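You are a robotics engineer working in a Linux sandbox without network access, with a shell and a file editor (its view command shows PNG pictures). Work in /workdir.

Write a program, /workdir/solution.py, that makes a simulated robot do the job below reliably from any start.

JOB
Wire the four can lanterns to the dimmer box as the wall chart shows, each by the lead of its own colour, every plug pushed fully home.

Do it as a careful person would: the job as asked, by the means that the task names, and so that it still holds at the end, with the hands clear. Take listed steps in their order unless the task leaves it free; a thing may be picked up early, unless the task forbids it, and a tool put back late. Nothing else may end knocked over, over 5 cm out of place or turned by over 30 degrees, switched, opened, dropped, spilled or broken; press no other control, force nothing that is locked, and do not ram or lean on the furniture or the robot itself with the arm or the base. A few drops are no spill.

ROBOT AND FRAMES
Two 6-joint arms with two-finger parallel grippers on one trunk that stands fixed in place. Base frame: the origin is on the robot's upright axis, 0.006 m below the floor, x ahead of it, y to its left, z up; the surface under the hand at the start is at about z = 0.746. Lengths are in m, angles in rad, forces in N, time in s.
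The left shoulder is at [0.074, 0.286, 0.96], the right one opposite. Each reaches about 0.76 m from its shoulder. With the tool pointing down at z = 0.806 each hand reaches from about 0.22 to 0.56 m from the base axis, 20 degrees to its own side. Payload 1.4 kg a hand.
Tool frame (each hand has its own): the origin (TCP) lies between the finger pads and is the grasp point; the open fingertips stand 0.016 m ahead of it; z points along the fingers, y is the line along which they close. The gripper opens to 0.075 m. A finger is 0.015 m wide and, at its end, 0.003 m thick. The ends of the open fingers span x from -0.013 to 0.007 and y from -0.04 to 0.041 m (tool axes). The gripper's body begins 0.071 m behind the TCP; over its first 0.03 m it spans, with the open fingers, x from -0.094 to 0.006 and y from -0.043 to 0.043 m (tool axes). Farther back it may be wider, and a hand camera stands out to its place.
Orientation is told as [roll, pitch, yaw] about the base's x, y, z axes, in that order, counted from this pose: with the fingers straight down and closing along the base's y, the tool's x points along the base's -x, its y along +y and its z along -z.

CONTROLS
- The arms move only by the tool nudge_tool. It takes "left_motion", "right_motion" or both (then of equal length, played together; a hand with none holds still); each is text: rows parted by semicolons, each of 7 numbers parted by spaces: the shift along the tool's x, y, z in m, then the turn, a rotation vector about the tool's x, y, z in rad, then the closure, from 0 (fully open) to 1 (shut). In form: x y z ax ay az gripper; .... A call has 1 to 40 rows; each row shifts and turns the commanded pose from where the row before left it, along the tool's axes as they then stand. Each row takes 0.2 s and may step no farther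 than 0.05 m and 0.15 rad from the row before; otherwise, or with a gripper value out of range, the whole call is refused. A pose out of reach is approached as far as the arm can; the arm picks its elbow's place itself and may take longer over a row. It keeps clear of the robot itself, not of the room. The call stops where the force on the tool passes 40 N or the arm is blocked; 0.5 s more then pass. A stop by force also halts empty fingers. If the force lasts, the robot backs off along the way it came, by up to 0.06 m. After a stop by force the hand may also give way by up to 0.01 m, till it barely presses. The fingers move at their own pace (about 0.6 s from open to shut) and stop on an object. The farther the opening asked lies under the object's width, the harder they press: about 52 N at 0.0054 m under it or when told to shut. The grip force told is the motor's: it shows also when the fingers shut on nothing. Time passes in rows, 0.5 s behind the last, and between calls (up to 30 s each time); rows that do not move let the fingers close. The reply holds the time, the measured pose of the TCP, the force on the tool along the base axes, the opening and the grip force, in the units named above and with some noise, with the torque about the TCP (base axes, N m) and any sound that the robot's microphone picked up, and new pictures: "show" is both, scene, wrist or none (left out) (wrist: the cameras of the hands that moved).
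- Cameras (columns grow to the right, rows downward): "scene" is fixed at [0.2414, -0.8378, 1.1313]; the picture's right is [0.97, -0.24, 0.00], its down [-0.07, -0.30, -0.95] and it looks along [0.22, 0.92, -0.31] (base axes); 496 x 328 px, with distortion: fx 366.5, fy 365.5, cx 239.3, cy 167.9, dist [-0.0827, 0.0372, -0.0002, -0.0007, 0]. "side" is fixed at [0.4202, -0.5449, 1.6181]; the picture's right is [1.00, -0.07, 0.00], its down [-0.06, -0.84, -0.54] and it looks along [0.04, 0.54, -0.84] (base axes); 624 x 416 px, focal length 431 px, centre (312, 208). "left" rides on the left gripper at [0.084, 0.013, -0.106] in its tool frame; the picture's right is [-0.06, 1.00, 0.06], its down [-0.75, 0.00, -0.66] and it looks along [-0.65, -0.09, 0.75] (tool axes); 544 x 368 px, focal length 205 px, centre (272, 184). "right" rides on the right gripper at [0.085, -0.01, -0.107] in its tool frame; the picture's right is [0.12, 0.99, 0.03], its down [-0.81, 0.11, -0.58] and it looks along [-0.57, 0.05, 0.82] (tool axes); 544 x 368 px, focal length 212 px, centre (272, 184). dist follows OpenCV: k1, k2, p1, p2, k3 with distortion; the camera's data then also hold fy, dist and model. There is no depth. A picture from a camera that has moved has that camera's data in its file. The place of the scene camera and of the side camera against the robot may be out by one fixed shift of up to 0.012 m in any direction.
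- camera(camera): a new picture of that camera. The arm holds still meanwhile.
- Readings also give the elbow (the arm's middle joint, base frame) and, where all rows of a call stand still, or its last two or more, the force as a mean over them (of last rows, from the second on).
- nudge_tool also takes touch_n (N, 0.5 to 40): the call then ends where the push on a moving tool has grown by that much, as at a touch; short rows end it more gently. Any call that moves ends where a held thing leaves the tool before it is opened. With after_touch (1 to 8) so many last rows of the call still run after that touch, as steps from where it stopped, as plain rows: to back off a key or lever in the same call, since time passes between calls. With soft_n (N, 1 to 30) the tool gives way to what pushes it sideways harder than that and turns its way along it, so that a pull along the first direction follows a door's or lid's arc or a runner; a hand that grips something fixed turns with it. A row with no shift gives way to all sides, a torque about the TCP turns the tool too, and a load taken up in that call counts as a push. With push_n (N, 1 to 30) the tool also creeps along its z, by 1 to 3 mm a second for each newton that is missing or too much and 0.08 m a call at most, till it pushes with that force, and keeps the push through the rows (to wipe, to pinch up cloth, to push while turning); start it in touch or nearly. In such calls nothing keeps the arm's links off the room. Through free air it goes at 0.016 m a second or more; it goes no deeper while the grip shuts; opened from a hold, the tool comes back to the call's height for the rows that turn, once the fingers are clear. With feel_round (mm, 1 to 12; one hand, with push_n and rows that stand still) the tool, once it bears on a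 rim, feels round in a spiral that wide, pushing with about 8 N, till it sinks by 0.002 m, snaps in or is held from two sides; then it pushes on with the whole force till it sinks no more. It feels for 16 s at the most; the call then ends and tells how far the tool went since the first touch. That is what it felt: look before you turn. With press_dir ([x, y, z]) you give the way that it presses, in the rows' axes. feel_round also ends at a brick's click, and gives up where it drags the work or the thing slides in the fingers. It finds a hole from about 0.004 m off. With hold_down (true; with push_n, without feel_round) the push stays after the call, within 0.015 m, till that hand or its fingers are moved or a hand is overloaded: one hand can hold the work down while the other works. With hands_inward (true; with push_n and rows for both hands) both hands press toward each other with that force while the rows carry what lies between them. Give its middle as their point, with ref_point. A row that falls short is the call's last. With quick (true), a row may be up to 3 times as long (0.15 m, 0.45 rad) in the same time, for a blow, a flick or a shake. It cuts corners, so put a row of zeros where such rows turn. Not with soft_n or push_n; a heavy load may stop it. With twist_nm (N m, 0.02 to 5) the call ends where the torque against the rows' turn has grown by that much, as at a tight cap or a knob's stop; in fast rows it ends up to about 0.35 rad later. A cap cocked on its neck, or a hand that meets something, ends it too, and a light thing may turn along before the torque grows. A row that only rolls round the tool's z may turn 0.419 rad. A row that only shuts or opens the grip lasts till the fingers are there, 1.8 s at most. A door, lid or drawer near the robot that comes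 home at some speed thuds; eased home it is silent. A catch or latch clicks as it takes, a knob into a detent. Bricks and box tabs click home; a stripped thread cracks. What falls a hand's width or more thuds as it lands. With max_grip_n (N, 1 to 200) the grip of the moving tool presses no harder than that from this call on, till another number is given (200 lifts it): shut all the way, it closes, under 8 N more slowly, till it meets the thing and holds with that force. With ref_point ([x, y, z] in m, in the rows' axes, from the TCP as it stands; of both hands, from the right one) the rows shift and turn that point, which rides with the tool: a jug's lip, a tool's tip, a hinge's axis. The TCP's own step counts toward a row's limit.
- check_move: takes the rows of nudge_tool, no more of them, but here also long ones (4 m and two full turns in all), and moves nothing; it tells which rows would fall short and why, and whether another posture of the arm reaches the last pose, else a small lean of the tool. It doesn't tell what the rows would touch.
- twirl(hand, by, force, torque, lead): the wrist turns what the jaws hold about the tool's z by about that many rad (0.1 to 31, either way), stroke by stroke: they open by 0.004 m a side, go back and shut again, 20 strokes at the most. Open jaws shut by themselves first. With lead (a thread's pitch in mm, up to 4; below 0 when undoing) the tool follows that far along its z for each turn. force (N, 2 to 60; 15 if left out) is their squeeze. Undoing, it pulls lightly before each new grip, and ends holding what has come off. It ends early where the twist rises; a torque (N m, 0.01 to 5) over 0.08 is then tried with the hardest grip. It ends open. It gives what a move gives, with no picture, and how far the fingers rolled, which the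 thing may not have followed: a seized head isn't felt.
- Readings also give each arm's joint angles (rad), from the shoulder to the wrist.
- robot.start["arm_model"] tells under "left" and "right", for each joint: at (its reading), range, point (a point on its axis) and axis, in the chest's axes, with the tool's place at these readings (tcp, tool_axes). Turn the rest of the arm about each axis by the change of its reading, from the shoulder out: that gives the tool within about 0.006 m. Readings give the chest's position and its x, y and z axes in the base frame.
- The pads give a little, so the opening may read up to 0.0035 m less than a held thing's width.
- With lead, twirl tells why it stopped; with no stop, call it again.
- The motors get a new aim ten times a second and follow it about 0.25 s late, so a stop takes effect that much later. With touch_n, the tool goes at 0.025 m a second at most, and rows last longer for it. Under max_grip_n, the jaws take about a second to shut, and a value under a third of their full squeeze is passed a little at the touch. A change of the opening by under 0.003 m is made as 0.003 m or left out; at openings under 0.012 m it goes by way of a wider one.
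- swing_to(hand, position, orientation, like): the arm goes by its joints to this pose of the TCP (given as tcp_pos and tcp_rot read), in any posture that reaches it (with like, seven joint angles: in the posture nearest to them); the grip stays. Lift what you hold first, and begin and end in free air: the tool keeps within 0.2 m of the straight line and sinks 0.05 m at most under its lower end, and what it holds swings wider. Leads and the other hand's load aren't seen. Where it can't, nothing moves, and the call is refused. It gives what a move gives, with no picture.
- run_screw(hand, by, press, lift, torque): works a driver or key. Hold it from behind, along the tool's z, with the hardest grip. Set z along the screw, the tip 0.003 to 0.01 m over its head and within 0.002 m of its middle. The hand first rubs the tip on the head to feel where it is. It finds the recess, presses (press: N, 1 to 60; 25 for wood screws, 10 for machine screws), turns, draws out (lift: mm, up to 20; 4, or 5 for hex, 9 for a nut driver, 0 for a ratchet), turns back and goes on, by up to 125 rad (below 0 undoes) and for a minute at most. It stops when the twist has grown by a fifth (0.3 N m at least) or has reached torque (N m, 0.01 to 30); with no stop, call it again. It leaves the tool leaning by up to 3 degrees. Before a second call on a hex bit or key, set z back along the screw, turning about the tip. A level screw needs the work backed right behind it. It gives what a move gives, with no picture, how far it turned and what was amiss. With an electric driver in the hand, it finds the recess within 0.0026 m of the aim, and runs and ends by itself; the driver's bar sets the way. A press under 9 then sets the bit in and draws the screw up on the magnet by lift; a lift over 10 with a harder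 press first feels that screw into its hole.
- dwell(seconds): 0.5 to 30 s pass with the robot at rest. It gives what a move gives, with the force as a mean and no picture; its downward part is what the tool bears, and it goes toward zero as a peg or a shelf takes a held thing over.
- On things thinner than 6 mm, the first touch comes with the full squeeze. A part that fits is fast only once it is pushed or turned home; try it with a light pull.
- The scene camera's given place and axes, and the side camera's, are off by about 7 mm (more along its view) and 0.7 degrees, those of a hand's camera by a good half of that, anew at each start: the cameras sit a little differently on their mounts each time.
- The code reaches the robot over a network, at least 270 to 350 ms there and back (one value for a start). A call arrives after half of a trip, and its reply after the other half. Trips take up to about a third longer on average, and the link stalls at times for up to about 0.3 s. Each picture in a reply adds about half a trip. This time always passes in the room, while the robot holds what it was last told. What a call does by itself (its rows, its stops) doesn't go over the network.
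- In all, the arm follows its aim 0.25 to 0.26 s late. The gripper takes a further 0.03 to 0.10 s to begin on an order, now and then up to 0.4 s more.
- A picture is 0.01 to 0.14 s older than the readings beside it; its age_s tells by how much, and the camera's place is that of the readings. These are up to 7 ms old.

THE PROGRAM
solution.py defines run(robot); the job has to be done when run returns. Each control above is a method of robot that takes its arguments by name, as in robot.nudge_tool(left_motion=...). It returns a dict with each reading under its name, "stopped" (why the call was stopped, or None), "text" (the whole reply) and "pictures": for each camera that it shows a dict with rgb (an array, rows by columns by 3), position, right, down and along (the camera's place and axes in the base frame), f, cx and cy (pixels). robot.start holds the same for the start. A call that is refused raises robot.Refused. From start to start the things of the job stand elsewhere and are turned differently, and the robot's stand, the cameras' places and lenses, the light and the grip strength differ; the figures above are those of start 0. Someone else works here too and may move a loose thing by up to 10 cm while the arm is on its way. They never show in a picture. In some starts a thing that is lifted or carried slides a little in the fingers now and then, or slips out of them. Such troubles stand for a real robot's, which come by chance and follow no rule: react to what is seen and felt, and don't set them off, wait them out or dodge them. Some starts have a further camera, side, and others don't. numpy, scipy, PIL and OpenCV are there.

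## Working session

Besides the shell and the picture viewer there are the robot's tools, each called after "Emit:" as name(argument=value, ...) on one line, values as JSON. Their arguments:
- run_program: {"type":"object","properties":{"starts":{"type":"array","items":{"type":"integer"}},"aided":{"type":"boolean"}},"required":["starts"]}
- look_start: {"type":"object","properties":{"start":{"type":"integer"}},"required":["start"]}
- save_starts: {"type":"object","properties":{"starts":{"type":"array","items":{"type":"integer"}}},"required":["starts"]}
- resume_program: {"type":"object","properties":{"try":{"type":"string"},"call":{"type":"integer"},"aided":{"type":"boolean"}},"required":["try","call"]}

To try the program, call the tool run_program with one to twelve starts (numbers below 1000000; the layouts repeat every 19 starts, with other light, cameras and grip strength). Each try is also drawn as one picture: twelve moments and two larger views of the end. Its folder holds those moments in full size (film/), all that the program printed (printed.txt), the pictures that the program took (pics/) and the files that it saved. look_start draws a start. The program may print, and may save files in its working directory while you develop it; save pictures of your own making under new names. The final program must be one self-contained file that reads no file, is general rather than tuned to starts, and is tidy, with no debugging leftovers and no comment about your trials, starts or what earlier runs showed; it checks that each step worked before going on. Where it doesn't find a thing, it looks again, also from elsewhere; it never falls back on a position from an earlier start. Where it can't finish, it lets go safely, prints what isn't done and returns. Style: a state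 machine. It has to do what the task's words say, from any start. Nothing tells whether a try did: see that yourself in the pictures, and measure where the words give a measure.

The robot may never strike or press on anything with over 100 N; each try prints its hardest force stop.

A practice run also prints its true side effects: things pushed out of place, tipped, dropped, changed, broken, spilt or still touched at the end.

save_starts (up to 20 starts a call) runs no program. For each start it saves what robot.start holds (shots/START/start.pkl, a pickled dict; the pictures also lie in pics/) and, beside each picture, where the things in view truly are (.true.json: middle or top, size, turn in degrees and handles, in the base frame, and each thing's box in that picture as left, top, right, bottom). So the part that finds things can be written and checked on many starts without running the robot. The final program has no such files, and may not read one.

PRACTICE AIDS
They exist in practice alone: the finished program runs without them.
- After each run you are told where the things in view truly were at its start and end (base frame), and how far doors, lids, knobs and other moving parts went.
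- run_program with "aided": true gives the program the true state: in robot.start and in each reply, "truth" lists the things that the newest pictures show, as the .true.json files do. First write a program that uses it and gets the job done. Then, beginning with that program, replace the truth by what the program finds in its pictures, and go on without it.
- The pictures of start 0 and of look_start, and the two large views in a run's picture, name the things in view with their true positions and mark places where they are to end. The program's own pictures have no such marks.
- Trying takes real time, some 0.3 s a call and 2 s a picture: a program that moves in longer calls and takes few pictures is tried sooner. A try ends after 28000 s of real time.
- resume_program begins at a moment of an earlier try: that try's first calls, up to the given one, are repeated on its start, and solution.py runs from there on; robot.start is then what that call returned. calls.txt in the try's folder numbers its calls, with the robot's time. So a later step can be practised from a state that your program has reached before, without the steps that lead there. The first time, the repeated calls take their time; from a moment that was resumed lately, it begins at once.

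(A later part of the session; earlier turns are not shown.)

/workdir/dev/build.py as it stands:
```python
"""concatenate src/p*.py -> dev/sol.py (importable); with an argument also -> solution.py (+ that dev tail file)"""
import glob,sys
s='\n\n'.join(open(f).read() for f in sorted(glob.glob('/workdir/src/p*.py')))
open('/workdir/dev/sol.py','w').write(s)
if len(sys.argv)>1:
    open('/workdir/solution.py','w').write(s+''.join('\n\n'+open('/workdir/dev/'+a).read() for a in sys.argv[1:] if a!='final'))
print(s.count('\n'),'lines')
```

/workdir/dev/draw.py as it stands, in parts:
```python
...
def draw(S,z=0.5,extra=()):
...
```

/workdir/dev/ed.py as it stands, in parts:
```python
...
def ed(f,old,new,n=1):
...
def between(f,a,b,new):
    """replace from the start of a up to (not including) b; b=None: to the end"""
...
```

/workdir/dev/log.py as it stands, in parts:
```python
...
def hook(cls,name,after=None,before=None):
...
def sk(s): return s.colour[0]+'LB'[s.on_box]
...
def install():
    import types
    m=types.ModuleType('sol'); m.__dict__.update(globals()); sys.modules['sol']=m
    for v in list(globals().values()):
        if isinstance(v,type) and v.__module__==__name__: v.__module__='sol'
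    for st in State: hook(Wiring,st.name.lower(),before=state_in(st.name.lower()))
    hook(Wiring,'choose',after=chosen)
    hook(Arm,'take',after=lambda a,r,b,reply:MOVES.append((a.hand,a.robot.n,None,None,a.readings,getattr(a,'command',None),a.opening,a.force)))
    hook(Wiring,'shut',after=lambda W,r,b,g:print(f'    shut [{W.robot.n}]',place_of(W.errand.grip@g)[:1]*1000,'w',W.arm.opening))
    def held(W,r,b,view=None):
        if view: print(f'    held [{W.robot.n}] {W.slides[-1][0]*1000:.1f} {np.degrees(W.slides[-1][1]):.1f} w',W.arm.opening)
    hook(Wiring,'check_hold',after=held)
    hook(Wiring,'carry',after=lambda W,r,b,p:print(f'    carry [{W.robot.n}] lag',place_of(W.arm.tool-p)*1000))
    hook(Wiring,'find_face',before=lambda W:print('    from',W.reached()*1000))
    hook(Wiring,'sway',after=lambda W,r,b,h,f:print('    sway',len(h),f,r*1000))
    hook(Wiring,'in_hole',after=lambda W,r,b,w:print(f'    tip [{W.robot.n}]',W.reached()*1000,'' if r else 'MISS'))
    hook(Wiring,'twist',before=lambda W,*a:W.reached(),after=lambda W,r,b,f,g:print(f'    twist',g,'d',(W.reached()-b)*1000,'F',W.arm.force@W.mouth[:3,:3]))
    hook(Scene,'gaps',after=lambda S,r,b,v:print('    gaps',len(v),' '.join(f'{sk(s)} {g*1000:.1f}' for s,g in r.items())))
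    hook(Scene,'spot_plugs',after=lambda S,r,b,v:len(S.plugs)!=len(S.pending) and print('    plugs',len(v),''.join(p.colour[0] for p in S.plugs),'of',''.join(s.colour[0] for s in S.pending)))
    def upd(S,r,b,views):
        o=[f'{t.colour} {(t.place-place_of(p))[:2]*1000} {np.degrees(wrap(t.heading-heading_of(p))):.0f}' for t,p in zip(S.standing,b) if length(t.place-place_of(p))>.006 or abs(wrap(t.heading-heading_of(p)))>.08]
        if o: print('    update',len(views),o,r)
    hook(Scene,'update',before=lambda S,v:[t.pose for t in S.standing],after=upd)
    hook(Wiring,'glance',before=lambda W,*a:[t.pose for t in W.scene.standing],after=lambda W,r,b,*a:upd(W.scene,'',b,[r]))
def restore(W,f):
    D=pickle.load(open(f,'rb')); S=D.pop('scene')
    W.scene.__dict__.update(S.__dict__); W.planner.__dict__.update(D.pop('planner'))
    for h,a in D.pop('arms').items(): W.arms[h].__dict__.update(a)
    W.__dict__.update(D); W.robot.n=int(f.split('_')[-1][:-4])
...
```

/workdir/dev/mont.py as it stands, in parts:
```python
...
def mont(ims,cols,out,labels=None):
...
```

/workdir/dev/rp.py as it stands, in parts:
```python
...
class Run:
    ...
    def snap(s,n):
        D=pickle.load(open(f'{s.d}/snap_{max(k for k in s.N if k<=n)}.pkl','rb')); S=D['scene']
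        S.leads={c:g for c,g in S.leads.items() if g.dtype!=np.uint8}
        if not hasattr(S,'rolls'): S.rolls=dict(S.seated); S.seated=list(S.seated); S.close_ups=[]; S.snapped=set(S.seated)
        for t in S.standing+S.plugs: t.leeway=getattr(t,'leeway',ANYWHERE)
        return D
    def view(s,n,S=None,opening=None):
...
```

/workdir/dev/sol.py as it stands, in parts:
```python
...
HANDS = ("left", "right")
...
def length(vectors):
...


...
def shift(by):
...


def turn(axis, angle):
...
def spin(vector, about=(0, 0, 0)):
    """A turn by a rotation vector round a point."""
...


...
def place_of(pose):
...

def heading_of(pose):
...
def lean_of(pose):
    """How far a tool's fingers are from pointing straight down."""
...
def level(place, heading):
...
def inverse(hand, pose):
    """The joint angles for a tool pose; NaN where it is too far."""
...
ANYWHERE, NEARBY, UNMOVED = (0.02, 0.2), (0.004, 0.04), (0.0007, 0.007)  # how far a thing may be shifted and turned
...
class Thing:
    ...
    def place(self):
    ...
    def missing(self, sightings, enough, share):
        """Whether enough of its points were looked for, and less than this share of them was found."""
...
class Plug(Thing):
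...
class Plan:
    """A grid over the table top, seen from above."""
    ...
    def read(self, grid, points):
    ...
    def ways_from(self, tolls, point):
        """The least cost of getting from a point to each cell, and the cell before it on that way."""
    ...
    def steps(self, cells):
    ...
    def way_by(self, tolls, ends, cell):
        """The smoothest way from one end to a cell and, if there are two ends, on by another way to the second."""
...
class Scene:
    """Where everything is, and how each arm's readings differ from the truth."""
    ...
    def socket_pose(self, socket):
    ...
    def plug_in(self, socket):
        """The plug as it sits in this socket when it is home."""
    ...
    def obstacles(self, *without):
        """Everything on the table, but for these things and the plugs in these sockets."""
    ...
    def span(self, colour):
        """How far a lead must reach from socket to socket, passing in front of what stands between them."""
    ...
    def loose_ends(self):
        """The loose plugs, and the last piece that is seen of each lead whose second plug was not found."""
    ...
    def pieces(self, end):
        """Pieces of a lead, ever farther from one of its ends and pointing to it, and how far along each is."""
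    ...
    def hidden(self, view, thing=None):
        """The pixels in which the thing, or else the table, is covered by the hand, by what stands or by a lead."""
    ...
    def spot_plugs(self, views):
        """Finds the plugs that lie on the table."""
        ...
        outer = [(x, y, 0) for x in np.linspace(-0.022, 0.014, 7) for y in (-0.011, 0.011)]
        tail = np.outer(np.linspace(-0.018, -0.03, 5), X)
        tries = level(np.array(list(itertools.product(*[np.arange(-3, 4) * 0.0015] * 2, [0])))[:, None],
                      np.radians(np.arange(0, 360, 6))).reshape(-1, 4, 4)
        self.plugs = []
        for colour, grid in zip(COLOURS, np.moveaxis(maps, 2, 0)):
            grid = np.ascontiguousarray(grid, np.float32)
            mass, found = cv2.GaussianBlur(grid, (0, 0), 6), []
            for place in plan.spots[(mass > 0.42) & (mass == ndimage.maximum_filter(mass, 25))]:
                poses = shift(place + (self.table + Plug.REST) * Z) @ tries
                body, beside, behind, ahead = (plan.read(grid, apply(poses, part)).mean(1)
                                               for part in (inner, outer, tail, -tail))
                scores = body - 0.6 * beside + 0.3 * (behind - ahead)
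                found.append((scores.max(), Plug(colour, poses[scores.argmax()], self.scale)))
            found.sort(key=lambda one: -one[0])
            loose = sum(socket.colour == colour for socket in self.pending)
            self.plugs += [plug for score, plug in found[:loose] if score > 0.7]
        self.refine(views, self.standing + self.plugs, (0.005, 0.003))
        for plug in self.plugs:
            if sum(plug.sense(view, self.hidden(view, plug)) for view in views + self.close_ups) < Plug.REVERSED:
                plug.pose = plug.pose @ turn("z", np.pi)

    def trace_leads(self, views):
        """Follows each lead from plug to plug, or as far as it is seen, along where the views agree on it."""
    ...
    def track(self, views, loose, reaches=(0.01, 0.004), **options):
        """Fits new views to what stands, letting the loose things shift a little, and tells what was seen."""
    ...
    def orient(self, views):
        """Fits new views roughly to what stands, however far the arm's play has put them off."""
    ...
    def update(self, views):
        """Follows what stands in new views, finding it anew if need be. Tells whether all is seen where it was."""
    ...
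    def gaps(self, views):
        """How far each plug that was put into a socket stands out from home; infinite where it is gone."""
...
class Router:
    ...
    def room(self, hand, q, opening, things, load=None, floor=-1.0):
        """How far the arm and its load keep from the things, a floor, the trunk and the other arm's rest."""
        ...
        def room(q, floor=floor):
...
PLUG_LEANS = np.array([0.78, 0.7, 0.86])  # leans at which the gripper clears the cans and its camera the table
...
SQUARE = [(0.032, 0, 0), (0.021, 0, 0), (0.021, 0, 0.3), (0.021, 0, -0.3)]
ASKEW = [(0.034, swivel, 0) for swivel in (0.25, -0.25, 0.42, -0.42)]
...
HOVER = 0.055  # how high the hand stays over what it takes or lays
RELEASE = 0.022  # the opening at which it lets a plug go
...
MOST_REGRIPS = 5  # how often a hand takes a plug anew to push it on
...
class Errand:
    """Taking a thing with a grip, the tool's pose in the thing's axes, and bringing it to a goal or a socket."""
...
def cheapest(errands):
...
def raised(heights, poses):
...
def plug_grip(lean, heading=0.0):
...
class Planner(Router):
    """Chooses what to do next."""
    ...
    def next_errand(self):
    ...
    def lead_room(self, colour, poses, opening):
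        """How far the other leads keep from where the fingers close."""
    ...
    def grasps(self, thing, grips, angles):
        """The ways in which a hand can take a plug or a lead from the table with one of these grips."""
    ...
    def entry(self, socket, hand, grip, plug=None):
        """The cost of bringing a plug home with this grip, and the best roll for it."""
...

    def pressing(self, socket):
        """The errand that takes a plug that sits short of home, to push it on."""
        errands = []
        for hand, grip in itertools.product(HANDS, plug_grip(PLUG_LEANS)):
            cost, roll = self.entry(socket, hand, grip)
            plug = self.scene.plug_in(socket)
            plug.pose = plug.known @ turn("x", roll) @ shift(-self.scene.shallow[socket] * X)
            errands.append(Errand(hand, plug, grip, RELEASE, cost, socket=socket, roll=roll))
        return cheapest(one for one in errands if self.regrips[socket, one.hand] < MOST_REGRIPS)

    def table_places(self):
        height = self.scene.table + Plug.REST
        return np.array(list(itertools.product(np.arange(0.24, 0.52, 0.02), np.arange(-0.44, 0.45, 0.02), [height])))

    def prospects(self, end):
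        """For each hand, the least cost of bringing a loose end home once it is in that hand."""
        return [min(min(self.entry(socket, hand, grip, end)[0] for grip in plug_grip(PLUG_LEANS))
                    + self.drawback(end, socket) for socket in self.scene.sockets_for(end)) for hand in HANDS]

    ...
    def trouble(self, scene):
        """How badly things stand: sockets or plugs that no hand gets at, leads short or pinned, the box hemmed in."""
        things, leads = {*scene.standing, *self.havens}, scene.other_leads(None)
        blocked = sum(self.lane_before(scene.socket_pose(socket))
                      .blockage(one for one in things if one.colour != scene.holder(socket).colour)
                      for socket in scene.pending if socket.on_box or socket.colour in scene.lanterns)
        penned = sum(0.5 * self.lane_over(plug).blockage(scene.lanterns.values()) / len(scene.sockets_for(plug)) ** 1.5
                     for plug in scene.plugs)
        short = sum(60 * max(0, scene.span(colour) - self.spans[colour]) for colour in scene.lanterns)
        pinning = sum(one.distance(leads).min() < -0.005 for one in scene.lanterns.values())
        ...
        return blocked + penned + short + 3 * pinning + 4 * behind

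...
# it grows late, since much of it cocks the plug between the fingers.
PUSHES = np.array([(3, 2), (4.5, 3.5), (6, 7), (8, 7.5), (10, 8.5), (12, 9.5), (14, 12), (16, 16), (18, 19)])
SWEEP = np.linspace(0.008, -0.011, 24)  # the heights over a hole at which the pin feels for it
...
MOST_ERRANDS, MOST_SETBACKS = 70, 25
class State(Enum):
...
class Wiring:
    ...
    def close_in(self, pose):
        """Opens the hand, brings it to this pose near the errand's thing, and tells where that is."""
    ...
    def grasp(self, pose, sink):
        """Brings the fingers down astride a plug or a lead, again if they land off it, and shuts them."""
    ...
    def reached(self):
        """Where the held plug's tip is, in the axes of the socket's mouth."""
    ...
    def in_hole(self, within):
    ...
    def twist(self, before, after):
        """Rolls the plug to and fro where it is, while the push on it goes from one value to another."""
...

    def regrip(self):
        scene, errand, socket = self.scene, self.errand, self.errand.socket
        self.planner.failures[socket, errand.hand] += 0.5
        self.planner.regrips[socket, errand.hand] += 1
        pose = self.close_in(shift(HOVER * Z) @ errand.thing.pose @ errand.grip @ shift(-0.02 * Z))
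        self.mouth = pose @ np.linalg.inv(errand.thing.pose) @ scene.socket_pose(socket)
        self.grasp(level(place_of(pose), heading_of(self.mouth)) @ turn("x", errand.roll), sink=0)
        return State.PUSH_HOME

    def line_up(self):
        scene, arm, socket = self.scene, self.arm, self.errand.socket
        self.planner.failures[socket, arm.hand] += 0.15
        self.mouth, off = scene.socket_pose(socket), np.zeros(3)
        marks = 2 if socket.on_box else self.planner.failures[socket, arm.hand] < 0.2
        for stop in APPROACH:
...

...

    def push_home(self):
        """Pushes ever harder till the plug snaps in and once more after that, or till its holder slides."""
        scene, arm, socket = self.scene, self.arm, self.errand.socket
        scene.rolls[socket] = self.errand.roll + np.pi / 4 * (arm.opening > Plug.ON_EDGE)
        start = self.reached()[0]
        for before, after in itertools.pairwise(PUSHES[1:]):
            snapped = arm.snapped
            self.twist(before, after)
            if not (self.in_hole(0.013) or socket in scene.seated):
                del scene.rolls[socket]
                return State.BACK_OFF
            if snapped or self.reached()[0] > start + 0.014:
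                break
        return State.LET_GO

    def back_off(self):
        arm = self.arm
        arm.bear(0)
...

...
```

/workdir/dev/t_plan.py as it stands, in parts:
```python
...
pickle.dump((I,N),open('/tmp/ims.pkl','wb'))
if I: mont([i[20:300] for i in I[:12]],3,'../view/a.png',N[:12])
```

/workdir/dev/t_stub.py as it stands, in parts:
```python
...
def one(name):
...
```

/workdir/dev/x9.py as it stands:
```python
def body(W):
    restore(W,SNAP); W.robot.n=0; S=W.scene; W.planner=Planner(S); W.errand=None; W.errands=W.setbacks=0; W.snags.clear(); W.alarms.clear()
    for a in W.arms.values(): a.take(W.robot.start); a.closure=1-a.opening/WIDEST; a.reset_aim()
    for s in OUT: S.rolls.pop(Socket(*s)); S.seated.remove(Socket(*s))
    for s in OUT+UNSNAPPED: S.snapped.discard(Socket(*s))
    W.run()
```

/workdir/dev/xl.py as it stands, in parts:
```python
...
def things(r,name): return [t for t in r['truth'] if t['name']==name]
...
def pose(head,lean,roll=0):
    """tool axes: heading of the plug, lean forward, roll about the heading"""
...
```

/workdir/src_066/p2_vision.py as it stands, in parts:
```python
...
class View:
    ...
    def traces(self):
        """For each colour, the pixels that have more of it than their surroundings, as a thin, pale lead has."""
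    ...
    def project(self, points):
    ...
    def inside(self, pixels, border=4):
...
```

```bash
cd /workdir/dev && cat ../runs/069_start1144/out.txt | cut -c1-140; cat > t_dead.py <<'E'
from rp import *
from draw import draw
R=Run('069_start1144'); D=R.snap(60); S=D['scene']; P=Planner(S)
print(P.next_errand())
for e in S.loose_ends():
    print(e,e.place*1000,np.degrees(e.heading),'prospects',P.prospects(e),'span',S.span(e.colour))
    if isinstance(e,Plug):
        print('free',[(o,s,round(P.lead_room(e.colour,e.pose@turn('z',s),o)*1000,1)) for o,s,t in SQUARE+ASKEW])
    for p,al in S.pieces(e):
        g=P.grasps(p,P.ANY_GRIPS,SQUARE[:2]); print(round(al*1000),p.place*1000,round(P.lead_room(p.colour,p.pose,.021)*1000,1),[round(x.cost,2) for x in g[:2]])
mont([draw(S)],1,'../view/a.png')
E
python3 t_dead.py
```

```text
[2] t1602 r1 survey
[32] t1663 r55 look
    gaps 6 gB 1.1 gL 0.7 yB 0.1 bL 1.6 rL 1.4 yL 3.2 rB 0.8
    plugs 6  of b
    gaps 12 gB 0.4 gL 0.4 yB 0.0 bL 0.3 rL 1.2 yL 0.5 rB 0.4
    plugs 12  of b
[60] t1758 r126 choose
[60] t1758 r126 look
    gaps 6 gB 0.6 gL 0.5 yB -0.1 bL 1.5 rL 1.8 yL 3.4 rB 0.8
    plugs 6  of b
    gaps 12 gB 0.5 gL 0.5 yB 0.1 bL 0.0 rL 1.3 yL 0.7 rB 0.5
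    plugs 12  of b
[88] t1842 r196 choose
[88] t1842 r196 look
    gaps 6 gB 0.7 gL 0.4 yB 0.2 bL 1.2 rL 1.9 yL 3.2 rB 0.9
    plugs 6  of b
    gaps 12 gB 0.4 gL 0.4 yB 0.2 bL 0.3 rL 1.3 yL 0.9 rB 0.5
    plugs 12  of b
[116] t1926 r262 choose
[116] t1926 r262 finish
Not done: the blue lead is not home in the box.
None
blue piece [ 480.  -428.   778.3] 0.0 prospects [np.float64(0.25582570257382986), np.float64(0.2558257025738388)] span 0.31827893711385724
```

View /workdir/view/a.png

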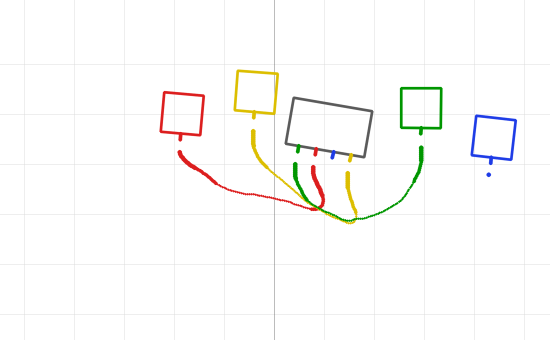

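```bash
cd /workdir && sed -n 1,16p src/p2_vision.py; sed -n 54,96p src/p2_vision.py; cd dev; cat > t_dead2.py <<'E'
from rp import *
R=Run('069_start1144'); D=R.snap(60); S=D['scene']
V=[R.view(k,S) for k in sorted(R.M) if 32<k<=60]; S.orient(V); S.track(V,[])
P=np.array([.44,-.075,S.table+.009]); I=[]
for v in V:
    c=v.project(P)
    if not v.inside(c): continue
    A=np.array([[-3,0,150+3*c[0]],[0,-3,110+3*c[1]]]); im=np.clip(v.image,0,255).astype(np.uint8)
    m=np.dstack([S.hidden(v)*100,list(v.traces())[3]*200,v.masks['blue']*255]).astype(np.uint8)
    I.append(np.vstack([cv2.warpAffine(im,A,(300,220),flags=cv2.INTER_CUBIC),cv2.warpAffine(m,A,(300,220),flags=cv2.INTER_NEAREST)]))
mont(I,6,'../view/a.png')
E
python3 t_dead2.py
```

```text
# ---------------------------------------------------------------- pictures

# Each colour's direction in the plane of log chroma (degrees), its spread and its least strength.
HUES = {"red": (35, 22, 0.38), "yellow": (88, 20, 0.42), "green": (150, 32, 0.2), "blue": (-113, 30, 0.27)}
PALE = 0.2  # the least strength of any colour in glaring light

# The strokes of the digits in hundredths of their height, from their middle.
STROKES = {
    1: [[(-25, 26), (5, 43), (5, -43)], [(-26, -43), (33, -43)]],
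    2: [[(-26, 24), (-19, 38), (1, 43), (20, 38), (26, 21), (18, 4), (-16, -22), (-26, -43), (29, -43)]],
    3: [[(-25, 26), (-18, 39), (1, 43), (18, 38), (25, 23), (18, 8), (-5, 1), (20, -4), (28, -22),
         (20, -39), (1, -44), (-19, -39), (-27, -26)]],
    4: [[(16, -44), (16, 43), (10, 43), (-32, -21), (34, -21)]],
}


class View:
    """A hand camera's picture, with the joint readings at which it was taken."""

    def __init__(self, picture, hand, joints, opening, other_arm):
        self.hand, self.joints, self.opening, self.other_arm = hand, joints, opening, other_arm
        self.focal = picture["f"]
        self.centre = np.array([picture["cx"], picture["cy"]]) - 0.5
        self.pose = shift(picture["position"])
        self.pose[:3, :3] = np.transpose([picture["right"], picture["down"], picture["along"]])
        self.tool = forward(hand, joints)
        self.mount = np.linalg.inv(self.tool) @ self.pose
        self.play = np.zeros(6)

        image = cv2.GaussianBlur(picture["rgb"].astype(np.float32), (0, 0), 0.6)
        some = image.reshape(-1, 3)[::7]
        plain = some[(some.min(1) > np.maximum(90, 0.55 * some.max(1))) & (some.max(1) < 250)]
        self.image = image / np.median(unit(plain) * 3 ** 0.5, 0) if len(plain) > 200 else image
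        self.grey = self.image.mean(2)
        r, g, b = np.moveaxis(np.log(self.image + 12), 2, 0)
        self.chroma = (r - g) / 2 ** 0.5 + 1j * (r + g - 2 * b) / 6 ** 0.5
        hue, strength = np.angle(self.chroma, deg=True), abs(self.chroma)
        self.masks = {colour: (abs(hue - middle) < spread)
                      & (strength > np.interp(self.grey, (15, 35, 110, 190), (1, least, least, PALE)))
                      for colour, (middle, spread, least) in HUES.items()}
        self.coloured = np.any(list(self.masks.values()), 0)

    @property
    def eye(self):
        return place_of(self.pose)

    def tinge(self, colour):
        return (self.chroma * np.exp(-1j * np.radians(HUES[colour][0]))).real

    def traces(self):
        """For each colour, the pixels that have more of it than their surroundings, as a thin, pale lead has."""
        real, imaginary = (cv2.resize(ndimage.median_filter(part[::3, ::3], 7), part.shape[::-1])
                           for part in (self.chroma.real, self.chroma.imag))
        excess = (self.chroma - real - 1j * imaginary) * (np.hypot(real, imaginary) < 0.25)
        for middle, spread, _ in HUES.values():
            strength = abs(excess) * (abs(np.angle(excess, deg=True) - middle) < spread + 3)
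            yield strength > np.maximum(np.interp(self.grey, (20, 120), (0.2, 0.065)),
                                        0.6 * ndimage.maximum_filter(strength, 5))
```

View /workdir/view/a.png

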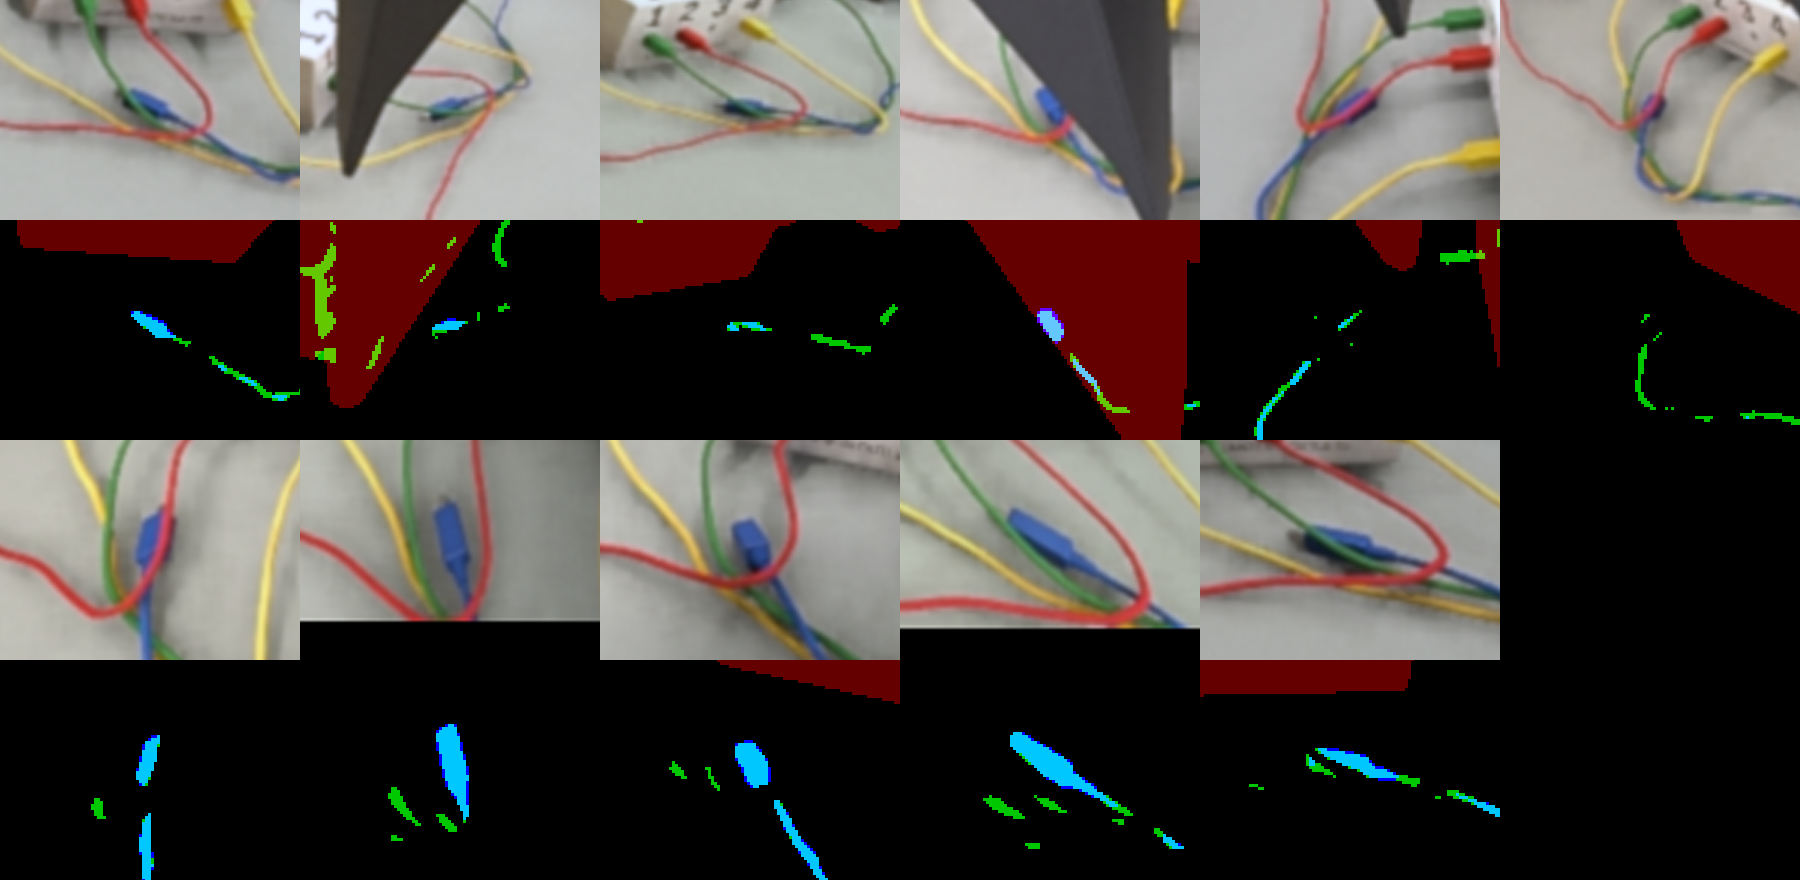

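```bash
cd /workdir/dev; cat > t_dead2.py <<'E'
from rp import *
import sol,inspect,textwrap
R=Run('069_start1144'); D=R.snap(60); S=D['scene']
V=[R.view(k,S) for k in sorted(R.M) if 32<k<=60]; S.orient(V); S.track(V,[])
src=textwrap.dedent(inspect.getsource(Scene.spot_plugs)).replace("mass > 0.42","mass > 0.15").replace("        loose = sum","        print(colour,[(round(float(s),2),round(float(plan.read(mass,p.place[None])[0]),2),p.place[:2]*1000,round(np.degrees(p.heading))) for s,p in found[:3]])\n        loose = sum")
exec(src,sol.__dict__); sol.spot_plugs(S,V)
I=[]
def thread(self,tolls,seen,ends,long):
    far = np.array([length(self.spots - end).ravel() for end in ends])
    costs = sum(self.ways_from(tolls, end)[0].clip(0, 99) for end in ends)
    im=np.dstack([np.uint8((np.sqrt(tolls-1)*50).clip(0,255))]*3)
    if len(ends)==1:
        I.append(im.copy())
        for doubt in np.array([0.06, 0.12, 0.18]):
            gains = seen.ravel() * (far.min(0) > 0.045) * (far.sum(0) - doubt * costs)
            cells = self.way_by(tolls, ends, gains.argmax()); print(doubt,gains.max(),length(self.steps(cells)).sum(),long); im.reshape(-1,3)[cells]=(255,0,0)
        I.append(im)
    return [0,1]
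Plan.thread=thread; S.trace_leads(V)
mont([cv2.resize(i[::-1,::-1],None,fx=1.8,fy=1.8,interpolation=0) for i in I],2,'../view/a.png')
E
python3 t_dead2.py; cat t_look.py; cat t_trace.py
```

```text
red [(0.55, 0.24, array([460. , 105.5]), 60), (0.49, 0.21, array([431.5, -19. ]), -90), (0.46, 0.33, array([418., -72.]), -102)]
yellow [(0.61, 0.28, array([474.5, -13.5]), 42), (0.51, 0.33, array([ 388.5, -161.5]), 162), (0.41, 0.2, array([403. , -94.5]), -126)]
green [(0.53, 0.23, array([ 389., -143.]), -114), (0.5, 0.18, array([ 434.5, -258. ]), 150), (0.5, 0.16, array([ 451.5, -270.5]), -36)]
blue [(0.66, 0.27, array([ 412., -234.]), 84), (0.64, 0.47, array([446.5, -73. ]), 42), (0.44, 0.16, array([ 422.5, -396.5]), 144)]
0.06 0.3229303122516488 0.42621651997841126 0.40296275315742053
0.12 0.2806461863579104 0.42621651997841126 0.40296275315742053
0.18 0.238362060464172 0.42621651997841126 0.40296275315742053
"""replay all LOOKs of runs with the current code: standing errors, gaps, plugs"""
from bench import *
import time,sys
def one(name):
    R,L=looks(name); o=[]; rolls={}; unsure=0; T=0
    for n,m,ks,P,pl in L:
        S=R.snap(n)['scene']; rolls.update(S.rolls); S.rolls=dict(rolls); e0=bad(errs(S,P),8,6); V=[]; t=time.time(); msg=''
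        for part in (ks[:6],ks[6:]):
            if not part: break
            V+=[R.view(k,S) for k in part]; sure=S.update(V); g=S.gaps(V); S.seated=[s for s in g if g[s]<.012]
            if sure and len(S.seated)==len(g): break
            if not e0 and len(V)==6: unsure+=1
        S.spot_plugs(V); T=max(T,time.time()-t); e=bad(errs(S,P))
        for s in g:
            there=any(c==s.colour and length(p-(S.plug_in(s).place-S.table*Z))<.012 for c,p,_ in pl)
            if there!=(g[s]<.012): msg+=f' GAP {s.colour[0]}{"LB"[s.on_box]} {g[s]*1000:.0f} true {there}'
        old=R.snap(m)['scene'].plugs
        for p in S.plugs:
            d=min([length((q-p.place)[:2]) for c,q,_ in pl if c==p.colour and q[2]<.025]+[9])
            if d>.007: msg+=f' FALSE {p.colour} {d*1000:.0f}'
            for q in old:
                if q.colour==p.colour and length(q.place-p.place)<.015 and abs(wrap(q.heading-p.heading))>1: msg+=f' FLIP {p.colour} {np.round(p.place[:2]*1000)} now {np.degrees(p.heading):.0f}'
        for c,q,tl in pl:
            if q[2]<.028 and not any(p.colour==c and length((q-p.place)[:2])<.012 for p in S.plugs): msg+=f' unseen {c} {np.round(q*1000)}'
        if e or msg: o.append(f'{name[-3:]} {n} v{len(V)} [{e0}] -> [{e}]{msg}')
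    return '\n'.join(o+[f'{name} {len(L)} looks, needlessly unsure {unsure}, max {T:.0f}s'])
if __name__=='__main__':
    for o in pmap(one,names(*sys.argv[1:])): print(o)
"""t_trace.py run:n:colour ... : new traces over an overview"""
from rp import *
import sys,time
ims=[];N=[]
for a in sys.argv[1:]:
    r,n,c=a.split(':'); R=Run('05*_start'+r); n=int(n); S=R.snap(n)['scene']; c=[k for k in COLOURS if k[0]==c][0]
    m=max(k for k in R.N if k<n); V=[R.view(k,S) for k in sorted(R.M) if m<k<=n]; S.track(V,[])
    old=S.leads[c]; t=time.time(); S.trace_leads(V); t=time.time()-t; l=S.leads[c]
    v=min(V,key=lambda v:length(v.eye-l.mean(0))+3*(~v.inside(v.project(l))).mean()+sample(v.robot_mask(),v.project(l)).mean())
    p=v.project(l); lo=(np.nanmean(p,0)-(120,90)).clip(0,(304,188)).astype(int)
    im=cv2.resize(v.image.clip(0,255).astype(np.uint8)[lo[1]:lo[1]+180,lo[0]:lo[0]+240],None,fx=1.6,fy=1.6)
    for i,q in enumerate(p[::2]): cv2.circle(im,tuple(np.nan_to_num((q-lo)*1.6).astype(int).tolist()),1,(int(255*i*2/len(p)),0,int(255*i*2/len(p))),-1)
    ims.append(im[::-1,::-1]); N.append(f'{a} {len(old)*4}>{len(l)*4} {t:.0f}s')
print(N); mont(ims,4,"../view/a.png",N)
```

View /workdir/view/a.png

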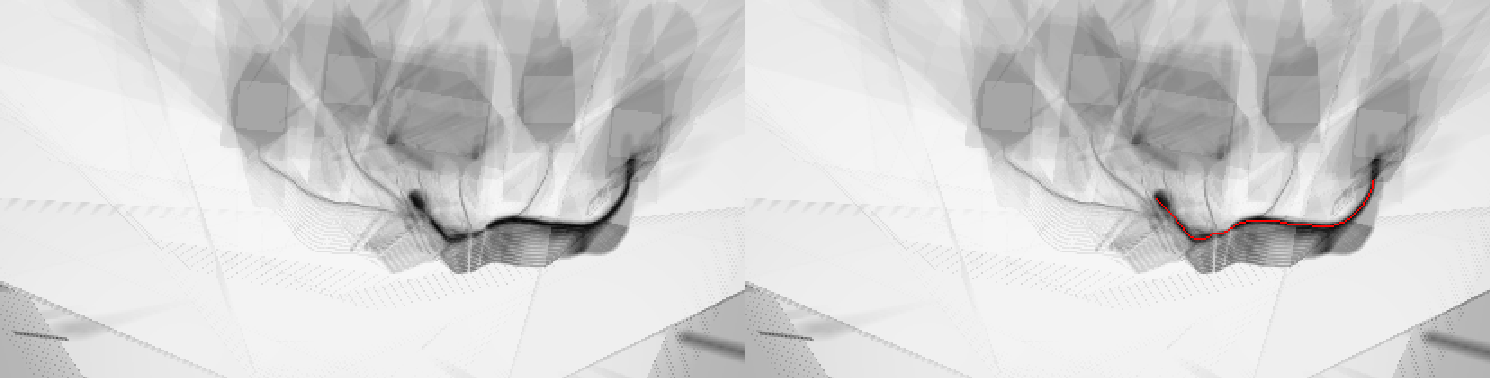

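```bash
cd /workdir/dev; python3 - <<'E'
from ed import *
ed('rp.py',"t.leeway=getattr(t,'leeway',ANYWHERE)","t.leeway=getattr(t,'leeway',ANYWHERE); t.hinge=0*X; t.give=t.GIVE\n        S.shallow={k:S.plug_in(k,v) if np.isscalar(v) else v for k,v in S.shallow.items()}")
ed('log.py',"    W.scene.__dict__.update(S.__dict__);","    for t in S.standing+S.plugs: t.hinge=0*X; t.give=t.GIVE\n    W.scene.__dict__.update(S.__dict__);")
between('log.py',"    hook(Scene,'gaps'","    hook(Scene,'spot_plugs'","""    def gaps(S,r,b,views,things,reaches,**k):
        if reaches==(0.012, 0.007, 0.003): print('    gaps',len(views),' '.join(f"{sk(s)} {np.inf if p.missing(r,13,.3) else (S.plug_in(s).pivot-p.pivot)@S.socket_pose(s)[:3,0]*1000:.1f}" for s,p in zip(S.rolls,things[5:])))
    hook(Scene,'refine',after=gaps)
    hook(Scene,'check_plugs',after=lambda S,r,b,v:S.shallow and print('    shallow',len(v),[f"{sk(s)} {(S.plug_in(s).pivot-p.pivot)@S.socket_pose(s)[:3,0]*1000:.1f} {np.degrees(p.pose[:3,0]@S.socket_pose(s)[:3,1:3])}" for s,p in S.shallow.items()]))
""")
between('p6','    def pressing(self','    def table_places','''    def pressing(self, socket):
        """The errand that takes a plug that sits short of home, as askew as it hangs if it can, to push it on."""
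        scene, errands = self.scene, []
        plug, mouth = scene.shallow[socket], scene.socket_pose(socket)
        slant = np.cross(X, plug.pose[:3, 0] @ mouth[:3, :3])
        for hand, grip in itertools.product(HANDS, plug_grip(PLUG_LEANS)):
            cost, roll = self.entry(socket, hand, grip)
            for share in (1, 0.75, 0.5, 0.25, 0):
                skew = spin(share * slant) @ turn("x", roll)
                q = inverse(hand, raised((0, HOVER), level(plug.place, heading_of(mouth)) @ skew @ grip))
                if self.room(hand, q, RELEASE, scene.obstacles(socket), floor=0).min() > 0.003 or not share:
                    errands.append(Errand(hand, plug, grip, RELEASE, cost + 5 * (1 - share) * length(slant),
                                          socket=socket, roll=roll, skew=skew))
                    break
        return cheapest(one for one in errands if self.regrips[socket, one.hand] < MOST_REGRIPS)

''')
between('p7','    def regrip(self','    def line_up','''    def regrip(self):
        """Takes a plug that is not home in its socket and sets it straight."""
        errand, plug, socket = self.errand, self.errand.thing, self.errand.socket
        self.planner.failures[socket, errand.hand] += 0.5
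        self.planner.regrips[socket, errand.hand] += 1
        mouth = self.scene.socket_pose(socket)
        over = level(plug.place + HOVER * Z, heading_of(mouth)) @ errand.skew @ errand.grip
        pose = self.close_in(over @ shift(-0.02 * Z))
        self.mouth = pose @ np.linalg.inv(plug.pose) @ self.scene.socket_pose(socket)
        self.grasp(level(place_of(pose), heading_of(self.mouth)) @ errand.skew, sink=0)
        self.twist(*PUSHES[:2] * (1, 0))
        return State.PUSH_HOME

''')
between('p7','    def push_home(self','    def back_off','''    def push_home(self):
        """Pushes ever harder till the plug snaps in and once more, or till its holder slides or it starts to cock."""
        scene, arm, socket = self.scene, self.arm, self.errand.socket
        scene.rolls[socket] = self.errand.roll + np.pi / 4 * (arm.opening > Plug.ON_EDGE)
        start = self.reached()
        for before, after in itertools.pairwise(PUSHES[1:]):
            snapped = arm.snapped
            self.twist(before, after)
            if not (self.in_hole(0.013) or socket in scene.seated):
                del scene.rolls[socket]
                return State.BACK_OFF
            onward, _, rise = self.reached() - start
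            if snapped or onward > 0.014 or rise < -0.0035:
                break
        return State.LET_GO

''')
ed('p7',", (16, 16), (18, 19)])",", (16, 16)])")
E
python3 build.py; cat > t_sink2.py <<'E'
import glob,re,sys,numpy as np
A=[]
for g in sys.argv[1:]:
  for d in sorted(glob.glob('/workdir/runs/'+g)):
    for m in re.finditer(r'\[(\d+)\] t\d+ r\d+ push_home\n((?:   .*\n)*)',open(d+'/out.txt').read()):
        z=[];sn=0
        for l in m[2].split('\n'):
            sn=sn or 'snap' in l
            k=re.match(r'    twist \[(.*?)\] d \[(.*?)\]',l)
            if k and not sn: z.append(float(k[2].split()[2]))
        if z and (min(np.cumsum(z))<-2.2 or 'MISS' in m[2]): print(d[14:],m[1],np.cumsum(z).round(1),'SNAP'*sn,'MISS'*('MISS' in m[2]))
E
python3 t_sink2.py '05[0125]*' '061*' '067*'; time python3 t_stub.py '052*' '061*' '067*' '068*'
```

```text
2332 lines
050_start192 129 [-2.6 -3.6 -4.3 -4.8 -6.8 -8.4 -8.8]  
050_start192 385 [ -1.9  -3.5  -8.8 -13.6]  MISS
050_start192 526 [-1.6 -2.  -2.4] SNAP 
051_start384 475 [-2.9 -2.8] SNAP 
051_start386 850 [-1.4 -1.5 -1.7 -1.8 -4.1 -6.6 -8. ]  
052_start582 103 [-0.8 -0.6 -0.5 -0.6 -1.1 -2.4 -3.9]  
052_start588 219 [-18.2]  MISS
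055_start762 365 [-1.7 -1.7 -2.1 -2.5 -3.6]  
055_start762 417 [ -1.1  -1.5  -2.2  -3.1  -6.3  -7.4 -15.4]  MISS
055_start767 438 [-1.1 -1.2 -1.1 -1.2 -2.5] SNAP 
055_start775 363 [-2.3] SNAP 
061_start955 422 [-0.6 -0.3 -0.1 -0.1  0.  -2.5 -3.1]  
061_start955 473 [-1.4 -1.5 -1.5 -3.2 -5.9]  
061_start955 620 [-0.6 -0.5 -0.9 -0.9 -1.  -2.6 -3.7]  
061_start955 906 [-0.4 -0.4 -0.3 -0.4 -0.6 -1.8 -2.6]  
061_start968 361 [-0.9 -0.6 -0.8 -1.1 -1.3 -2.3]  
067_start1144 368 [-3.2 -4.2] SNAP 
052_577 866 rL sn0 v12 true 5.8 6 | fit 7.1 9 18 169/192 seated 1 shallow 1
052_577 894 rL sn0 v12 true 5.8 6 | fit 7.3 8 19 170/192 seated 1 shallow 1
052_577 922 rL sn0 v12 true 5.8 6 | fit 7.0 8 19 169/192 seated 1 shallow 1
052_582 141 gB sn0 v12 true 0.7 2 | fit 1.9 3 3 202/219 seated 1 shallow 1
052_582 348 gL sn1 v12 true 9.9 -22 | fit 12.6 -27 25 49/72 seated 0 shallow 0
052_582 1007 gL sn1 v12 true 10.1 -24 | fit 10.5 -25 23 46/58 seated 1 shallow 1
052_588 623 rB sn1 v12 true 0.3 1 | fit -0.9 -0 1 16/55 seated 0 shallow 0
052_588 623 gL sn1 v12 true 0.9 -4 | fit 0.8 -2 2 56/110 seated 1 shallow 0
052_588 623 yB sn1 v12 true 0.4 0 | fit 0.2 -1 1 33/76 seated 1 shallow 0
052_588 623 bB sn1 v12 true 1.1 -1 | fit 3.6 -4 5 27/60 seated 1 shallow 0
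052_588 623 gB sn1 v12 true 2.0 2 | fit -0.0 2 3 26/60 seated 1 shallow 0
061_955 266 yL sn0 v12 true 5.2 2 | fit 5.1 2 7 191/215 seated 1 shallow 1
061_955 365 yB sn0 v12 true 99.0 3 | fit 2.5 3 3 184/207 seated 1 shallow 1
061_955 468 yB sn1 v12 true 99.0 2 | fit 0.2 2 2 188/214 seated 1 shallow 0
061_955 468 gB sn0 v12 true 99.0 6 | fit 5.6 6 7 221/244 seated 1 shallow 1
061_955 517 yB sn1 v12 true 99.0 1 | fit 0.4 2 2 195/214 seated 1 shallow 0
061_955 517 gB sn0 v12 true 99.0 5 | fit 6.2 4 5 211/225 seated 1 shallow 1
061_955 567 yB sn1 v12 true 99.0 1 | fit 0.4 1 2 195/215 seated 1 shallow 0
061_955 567 gB sn0 v12 true 1.5 3 | fit 1.6 2 4 215/226 seated 1 shallow 1
061_955 666 yB sn1 v12 true 99.0 2 | fit 0.3 2 2 190/210 seated 1 shallow 0
061_955 666 rB sn0 v12 true 99.0 2 | fit 3.3 1 1 216/233 seated 1 shallow 1
061_955 773 yB sn1 v12 true 99.0 1 | fit 0.4 1 1 193/212 seated 1 shallow 0
061_955 773 rB sn1 v12 true 99.0 2 | fit 0.5 0 1 221/237 seated 1 shallow 0
061_955 773 bL sn0 v12 true 99.0 2 | fit 5.4 3 4 126/142 seated 1 shallow 1
061_955 824 yB sn1 v12 true 99.0 1 | fit 0.4 2 3 195/212 seated 1 shallow 0
061_955 824 rB sn1 v12 true 99.0 2 | fit 0.5 1 1 213/229 seated 1 shallow 0
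061_955 824 bL sn0 v12 true 99.0 4 | fit 2.6 6 6 120/138 seated 1 shallow 1
061_955 952 yB sn1 v12 true 99.0 2 | fit 0.8 2 2 194/212 seated 1 shallow 0
061_955 952 gB sn1 v12 true 99.0 1 | fit 0.9 -1 2 216/227 seated 1 shallow 0
061_955 952 rB sn1 v12 true 99.0 2 | fit 1.0 -0 2 220/235 seated 1 shallow 0
061_955 952 bL sn1 v12 true 99.0 2 | fit 1.2 4 6 131/147 seated 1 shallow 0
061_955 952 bB sn0 v12 true 99.0 0 | fit 7.8 -0 2 217/232 seated 1 shallow 1
061_955 1051 yB sn1 v12 true 99.0 3 | fit 1.0 3 2 189/214 seated 1 shallow 0
061_955 1051 gB sn1 v12 true 99.0 1 | fit 0.9 -1 3 210/225 seated 1 shallow 0
061_955 1051 rB sn1 v12 true 99.0 2 | fit 1.0 0 1 213/232 seated 1 shallow 0
061_955 1051 bL sn1 v12 true 99.0 1 | fit 1.4 4 5 134/147 seated 1 shallow 0
061_955 1051 bB sn1 v12 true 99.0 0 | fit 0.9 -1 3 211/231 seated 1 shallow 0
061_955 1051 gL sn0 v12 true 99.0 1 | fit 6.7 5 5 174/208 seated 1 shallow 1
061_955 1102 yB sn1 v12 true 99.0 2 | fit 1.0 3 3 191/212 seated 1 shallow 0
061_955 1102 gB sn1 v12 true 99.0 1 | fit 1.0 -1 3 213/225 seated 1 shallow 0
061_955 1102 rB sn1 v12 true 99.0 2 | fit 1.3 -0 2 216/230 seated 1 shallow 0
061_955 1102 bL sn1 v12 true 99.0 1 | fit 1.1 2 2 131/147 seated 1 shallow 0
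061_955 1102 bB sn1 v12 true 99.0 0 | fit 0.9 -2 3 213/229 seated 1 shallow 0
061_955 1102 gL sn0 v12 true 99.0 4 | fit 2.2 7 6 177/222 seated 1 shallow 1
061_955 1142 yB sn1 v12 true 99.0 3 | fit 0.9 2 2 194/220 seated 1 shallow 0
061_955 1142 gB sn1 v12 true 99.0 1 | fit 1.0 -2 3 211/224 seated 1 shallow 0
061_955 1142 rB sn1 v12 true 99.0 2 | fit 1.1 -0 2 210/229 seated 1 shallow 0
061_955 1142 bL sn1 v12 true 99.0 1 | fit 1.3 4 5 129/147 seated 1 shallow 0
061_955 1142 bB sn1 v12 true 99.0 -1 | fit 0.9 -2 3 213/230 seated 1 shallow 0
061_955 1142 gL sn0 v12 true 99.0 3 | fit 1.8 5 4 148/166 seated 1 shallow 1
061_955 1192 yB sn1 v12 true 99.0 3 | fit 1.1 2 2 197/212 seated 1 shallow 0
061_955 1192 gB sn1 v12 true 99.0 1 | fit 1.0 -1 3 211/225 seated 1 shallow 0
061_955 1192 rB sn1 v12 true 99.0 2 | fit 1.1 -0 3 215/232 seated 1 shallow 0
061_955 1192 bL sn1 v12 true 99.0 1 | fit 1.2 3 4 131/146 seated 1 shallow 0
061_955 1192 bB sn1 v12 true 99.0 -1 | fit 1.0 -2 4 215/231 seated 1 shallow 0
061_955 1192 gL sn0 v12 true 99.0 4 | fit 1.8 5 5 108/119 seated 1 shallow 1
061_955 1225 yB sn1 v6 true 99.0 3 | fit 1.5 -0 2 67/74 seated 1 shallow 0
061_955 1225 rB sn1 v6 true 99.0 1 | fit 1.9 -1 3 83/87 seated 1 shallow 0
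061_955 1225 bL sn1 v6 true 99.0 1 | fit 0.6 2 3 52/58 seated 1 shallow 0
061_955 1225 bB sn1 v6 true 99.0 -1 | fit 1.8 -3 6 81/85 seated 1 shallow 0
061_955 1225 gL sn1 v6 true 99.0 4 | fit 0.5 2 1 34/38 seated 1 shallow 0
061_962 252 gL sn0 v12 true 4.4 2 | fit 4.6 0 1 107/120 seated 1 shallow 1
061_962 326 bL sn0 v6 true 99.0 0 | fit 4.6 0 0 0/0 seated 1 shallow 1
061_963 703 rL sn1 v6 true 0.4 1 | fit 3.5 0 1 90/100 seated 1 shallow 0
061_968 407 gB sn0 v12 true 1.6 -1 | fit 2.2 -1 5 223/241 seated 1 shallow 1
067_1144 363 yB sn0 v12 true 2.9 0 | fit 3.2 -2 2 188/208 seated 1 shallow 1
068_1143 60 gL sn0 v12 true 6.7 12 | fit 7.8 11 11 64/69 seated 1 shallow 1
068_1143 114 gL sn0 v12 true 7.9 21 | fit 8.4 17 19 74/86 seated 1 shallow 1
068_1143 154 gL sn0 v6 true 7.9 27 | fit 9.1 28 28 59/69 seated 1 shallow 1
389 gap err 0.33 0.74 pitch err 1.7 empty 243
real	4m10.973s
user	8m12.959s
sys	0m0.509s
```

```bash
cd /workdir/dev; grep -h '    held' ../runs/061_*/out.txt | awk '{print $3,$4}' | python3 -c "
import sys,numpy as np
a=np.loadtxt(sys.stdin); print(np.percentile(a,[5,25,50,75,95],axis=0).T)"; python3 - <<'E'
from ed import *
between('p7','''        start = self.reached()
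''','    def back_off','''        places = [self.reached()]
        for before, after in itertools.pairwise(PUSHES[1:]):
            snapped = arm.snapped
            self.twist(before, after)
            if not (self.in_hole(0.013) or socket in scene.seated):
                del scene.rolls[socket]
                return State.BACK_OFF
            places.append(self.reached())
            slid, sunk = (places[-1] - places[0])[0], (places[-2] - places[-1])[2]
            if snapped or slid > 0.014 or len(places) > 2 and sunk > 0.0015:
                break
        return State.LET_GO

''')
ed('p6',"        for hand, grip in itertools.product(HANDS, plug_grip(PLUG_LEANS)):\n            cost, roll = self.entry(socket, hand, grip)\n            for share","        for hand, grip in itertools.product(HANDS, shift(-0.002 * Z) @ plug_grip(PLUG_LEANS)):\n            cost, roll = self.entry(socket, hand, grip)\n            for share")
E
cat > x9p.py <<'E'
SNAP='/workdir/runs/067_start1143/snap_671.pkl'; OUT=[]; UNSNAPPED=[('green',False)]; MOST_ERRANDS=5
E
python3 build.py log.py x9.py x9p.py; cat > t_press.py <<'E'
from rp import *
for name,ns in (('068*',(60,114,154)),('052_start577',(866,)),('052_start582',(141,1007)),('061_start955',(266,365,468,666,773,952,1051)),('055_start762',(412,)),('061_start962',(252,)),('061_start968',(407,))):
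  R=Run(name)
  for n in ns:
    S=R.snap(n)['scene']; m=max(k for k in R.N if k<n); V=[R.view(k,S) for k in sorted(R.M) if m<k<=n]; S.orient(V); S.track(V,[]); S.check_plugs(V); P=Planner(S)
    for s,p in S.shallow.items():
        e=P.pressing(s); print(name,n,s,np.degrees(p.pose[:3,0]@S.socket_pose(s)[:3,1:3]),e and (e.hand,round(e.cost,2),round(lean_of(e.grip),2),e.roll,np.degrees(e.skew[1:3,0])), [round(min(P.entry(s,h,g)[0] for g in plug_grip(PLUG_LEANS)),2) for h in HANDS])
E
python3 t_press.py | sed 's/np.float64//g'
```

```text
[[-2.2 -1.2 -0.8 -0.2  0.4]
 [-1.7  0.   0.6  1.7  3.4]]
2333 lines
068* 60 Socket(colour='green', on_box=False) [ 1.2 10.7] ('right', (0.32), (0.78), (0.0), array([ 1.1, 10.7])) [(inf), (0.28)]
068* 114 Socket(colour='green', on_box=False) [-8.  16.8] ('right', (0.4), (0.7), (0.0), array([-7.8, 16.5])) [(inf), (0.28)]
068* 154 Socket(colour='green', on_box=False) [ 1.6 26.8] ('right', (1.57), (0.7), (0.0), array([ 0.8, 13.3])) [(inf), (0.28)]
052_start577 866 Socket(colour='red', on_box=False) [15.8  8.5] ('left', (0.26), (0.86), (0.0), array([15.6,  8.4])) [(0.26), (inf)]
052_start582 141 Socket(colour='green', on_box=True) [-1.3  2.7] ('right', (0.15), (0.86), (0.0), array([-1.3,  2.7])) [(0.33), (0.15)]
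052_start582 1007 Socket(colour='green', on_box=False) [ -5.4 -22. ] None [(inf), (inf)]
061_start955 266 Socket(colour='yellow', on_box=False) [-6.9  2.5] ('left', (0.23), (0.86), (0.0), array([-6.9,  2.5])) [(0.23), (0.27)]
061_start955 365 Socket(colour='yellow', on_box=True) [0.9 2.7] ('right', (0.23), (0.86), (0.0), array([0.9, 2.7])) [(0.23), (0.23)]
061_start955 468 Socket(colour='green', on_box=True) [2.8 5.8] ('right', (0.23), (0.86), (0.0), array([2.8, 5.8])) [(0.23), (0.23)]
061_start955 666 Socket(colour='red', on_box=True) [0.3 1.2] ('left', (0.23), (0.86), (0.0), array([0.3, 1.2])) [(0.23), (0.23)]
061_start955 773 Socket(colour='blue', on_box=False) [2.6 3.1] ('right', (0.23), (0.86), (0.0), array([2.6, 3.1])) [(inf), (0.23)]
061_start955 952 Socket(colour='blue', on_box=True) [ 2. -1.] ('left', (0.23), (0.86), (0.0), array([ 2., -1.])) [(0.23), (0.23)]
061_start955 1051 Socket(colour='green', on_box=False) [-3.2  4.3] ('right', (0.23), (0.86), (0.0), array([-3.2,  4.3])) [(inf), (0.23)]
055_start762 412 Socket(colour='yellow', on_box=False) [-3.   4.4] ('left', (0.25), (0.86), (0.0), array([-3. ,  4.4])) [(0.25), (0.4)]
061_start962 252 Socket(colour='green', on_box=False) [-0.9  0.3] ('right', (0.16), (0.86), (0.0), array([-0.9,  0.3])) [(inf), (0.16)]
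061_start968 407 Socket(colour='green', on_box=True) [ 4.5 -0.8] ('right', (0.28), (0.86), (0.0), array([ 4.5, -0.8])) [(0.28), (0.28)]
```

```bash
cd /workdir/dev; python3 - <<'E'
from ed import *
ed('p6',"for socket in scene.pending if socket.on_box or","for socket in scene.undone if socket.on_box or")
E
python3 build.py log.py x9.py x9p.py
```

```text
2333 lines
```

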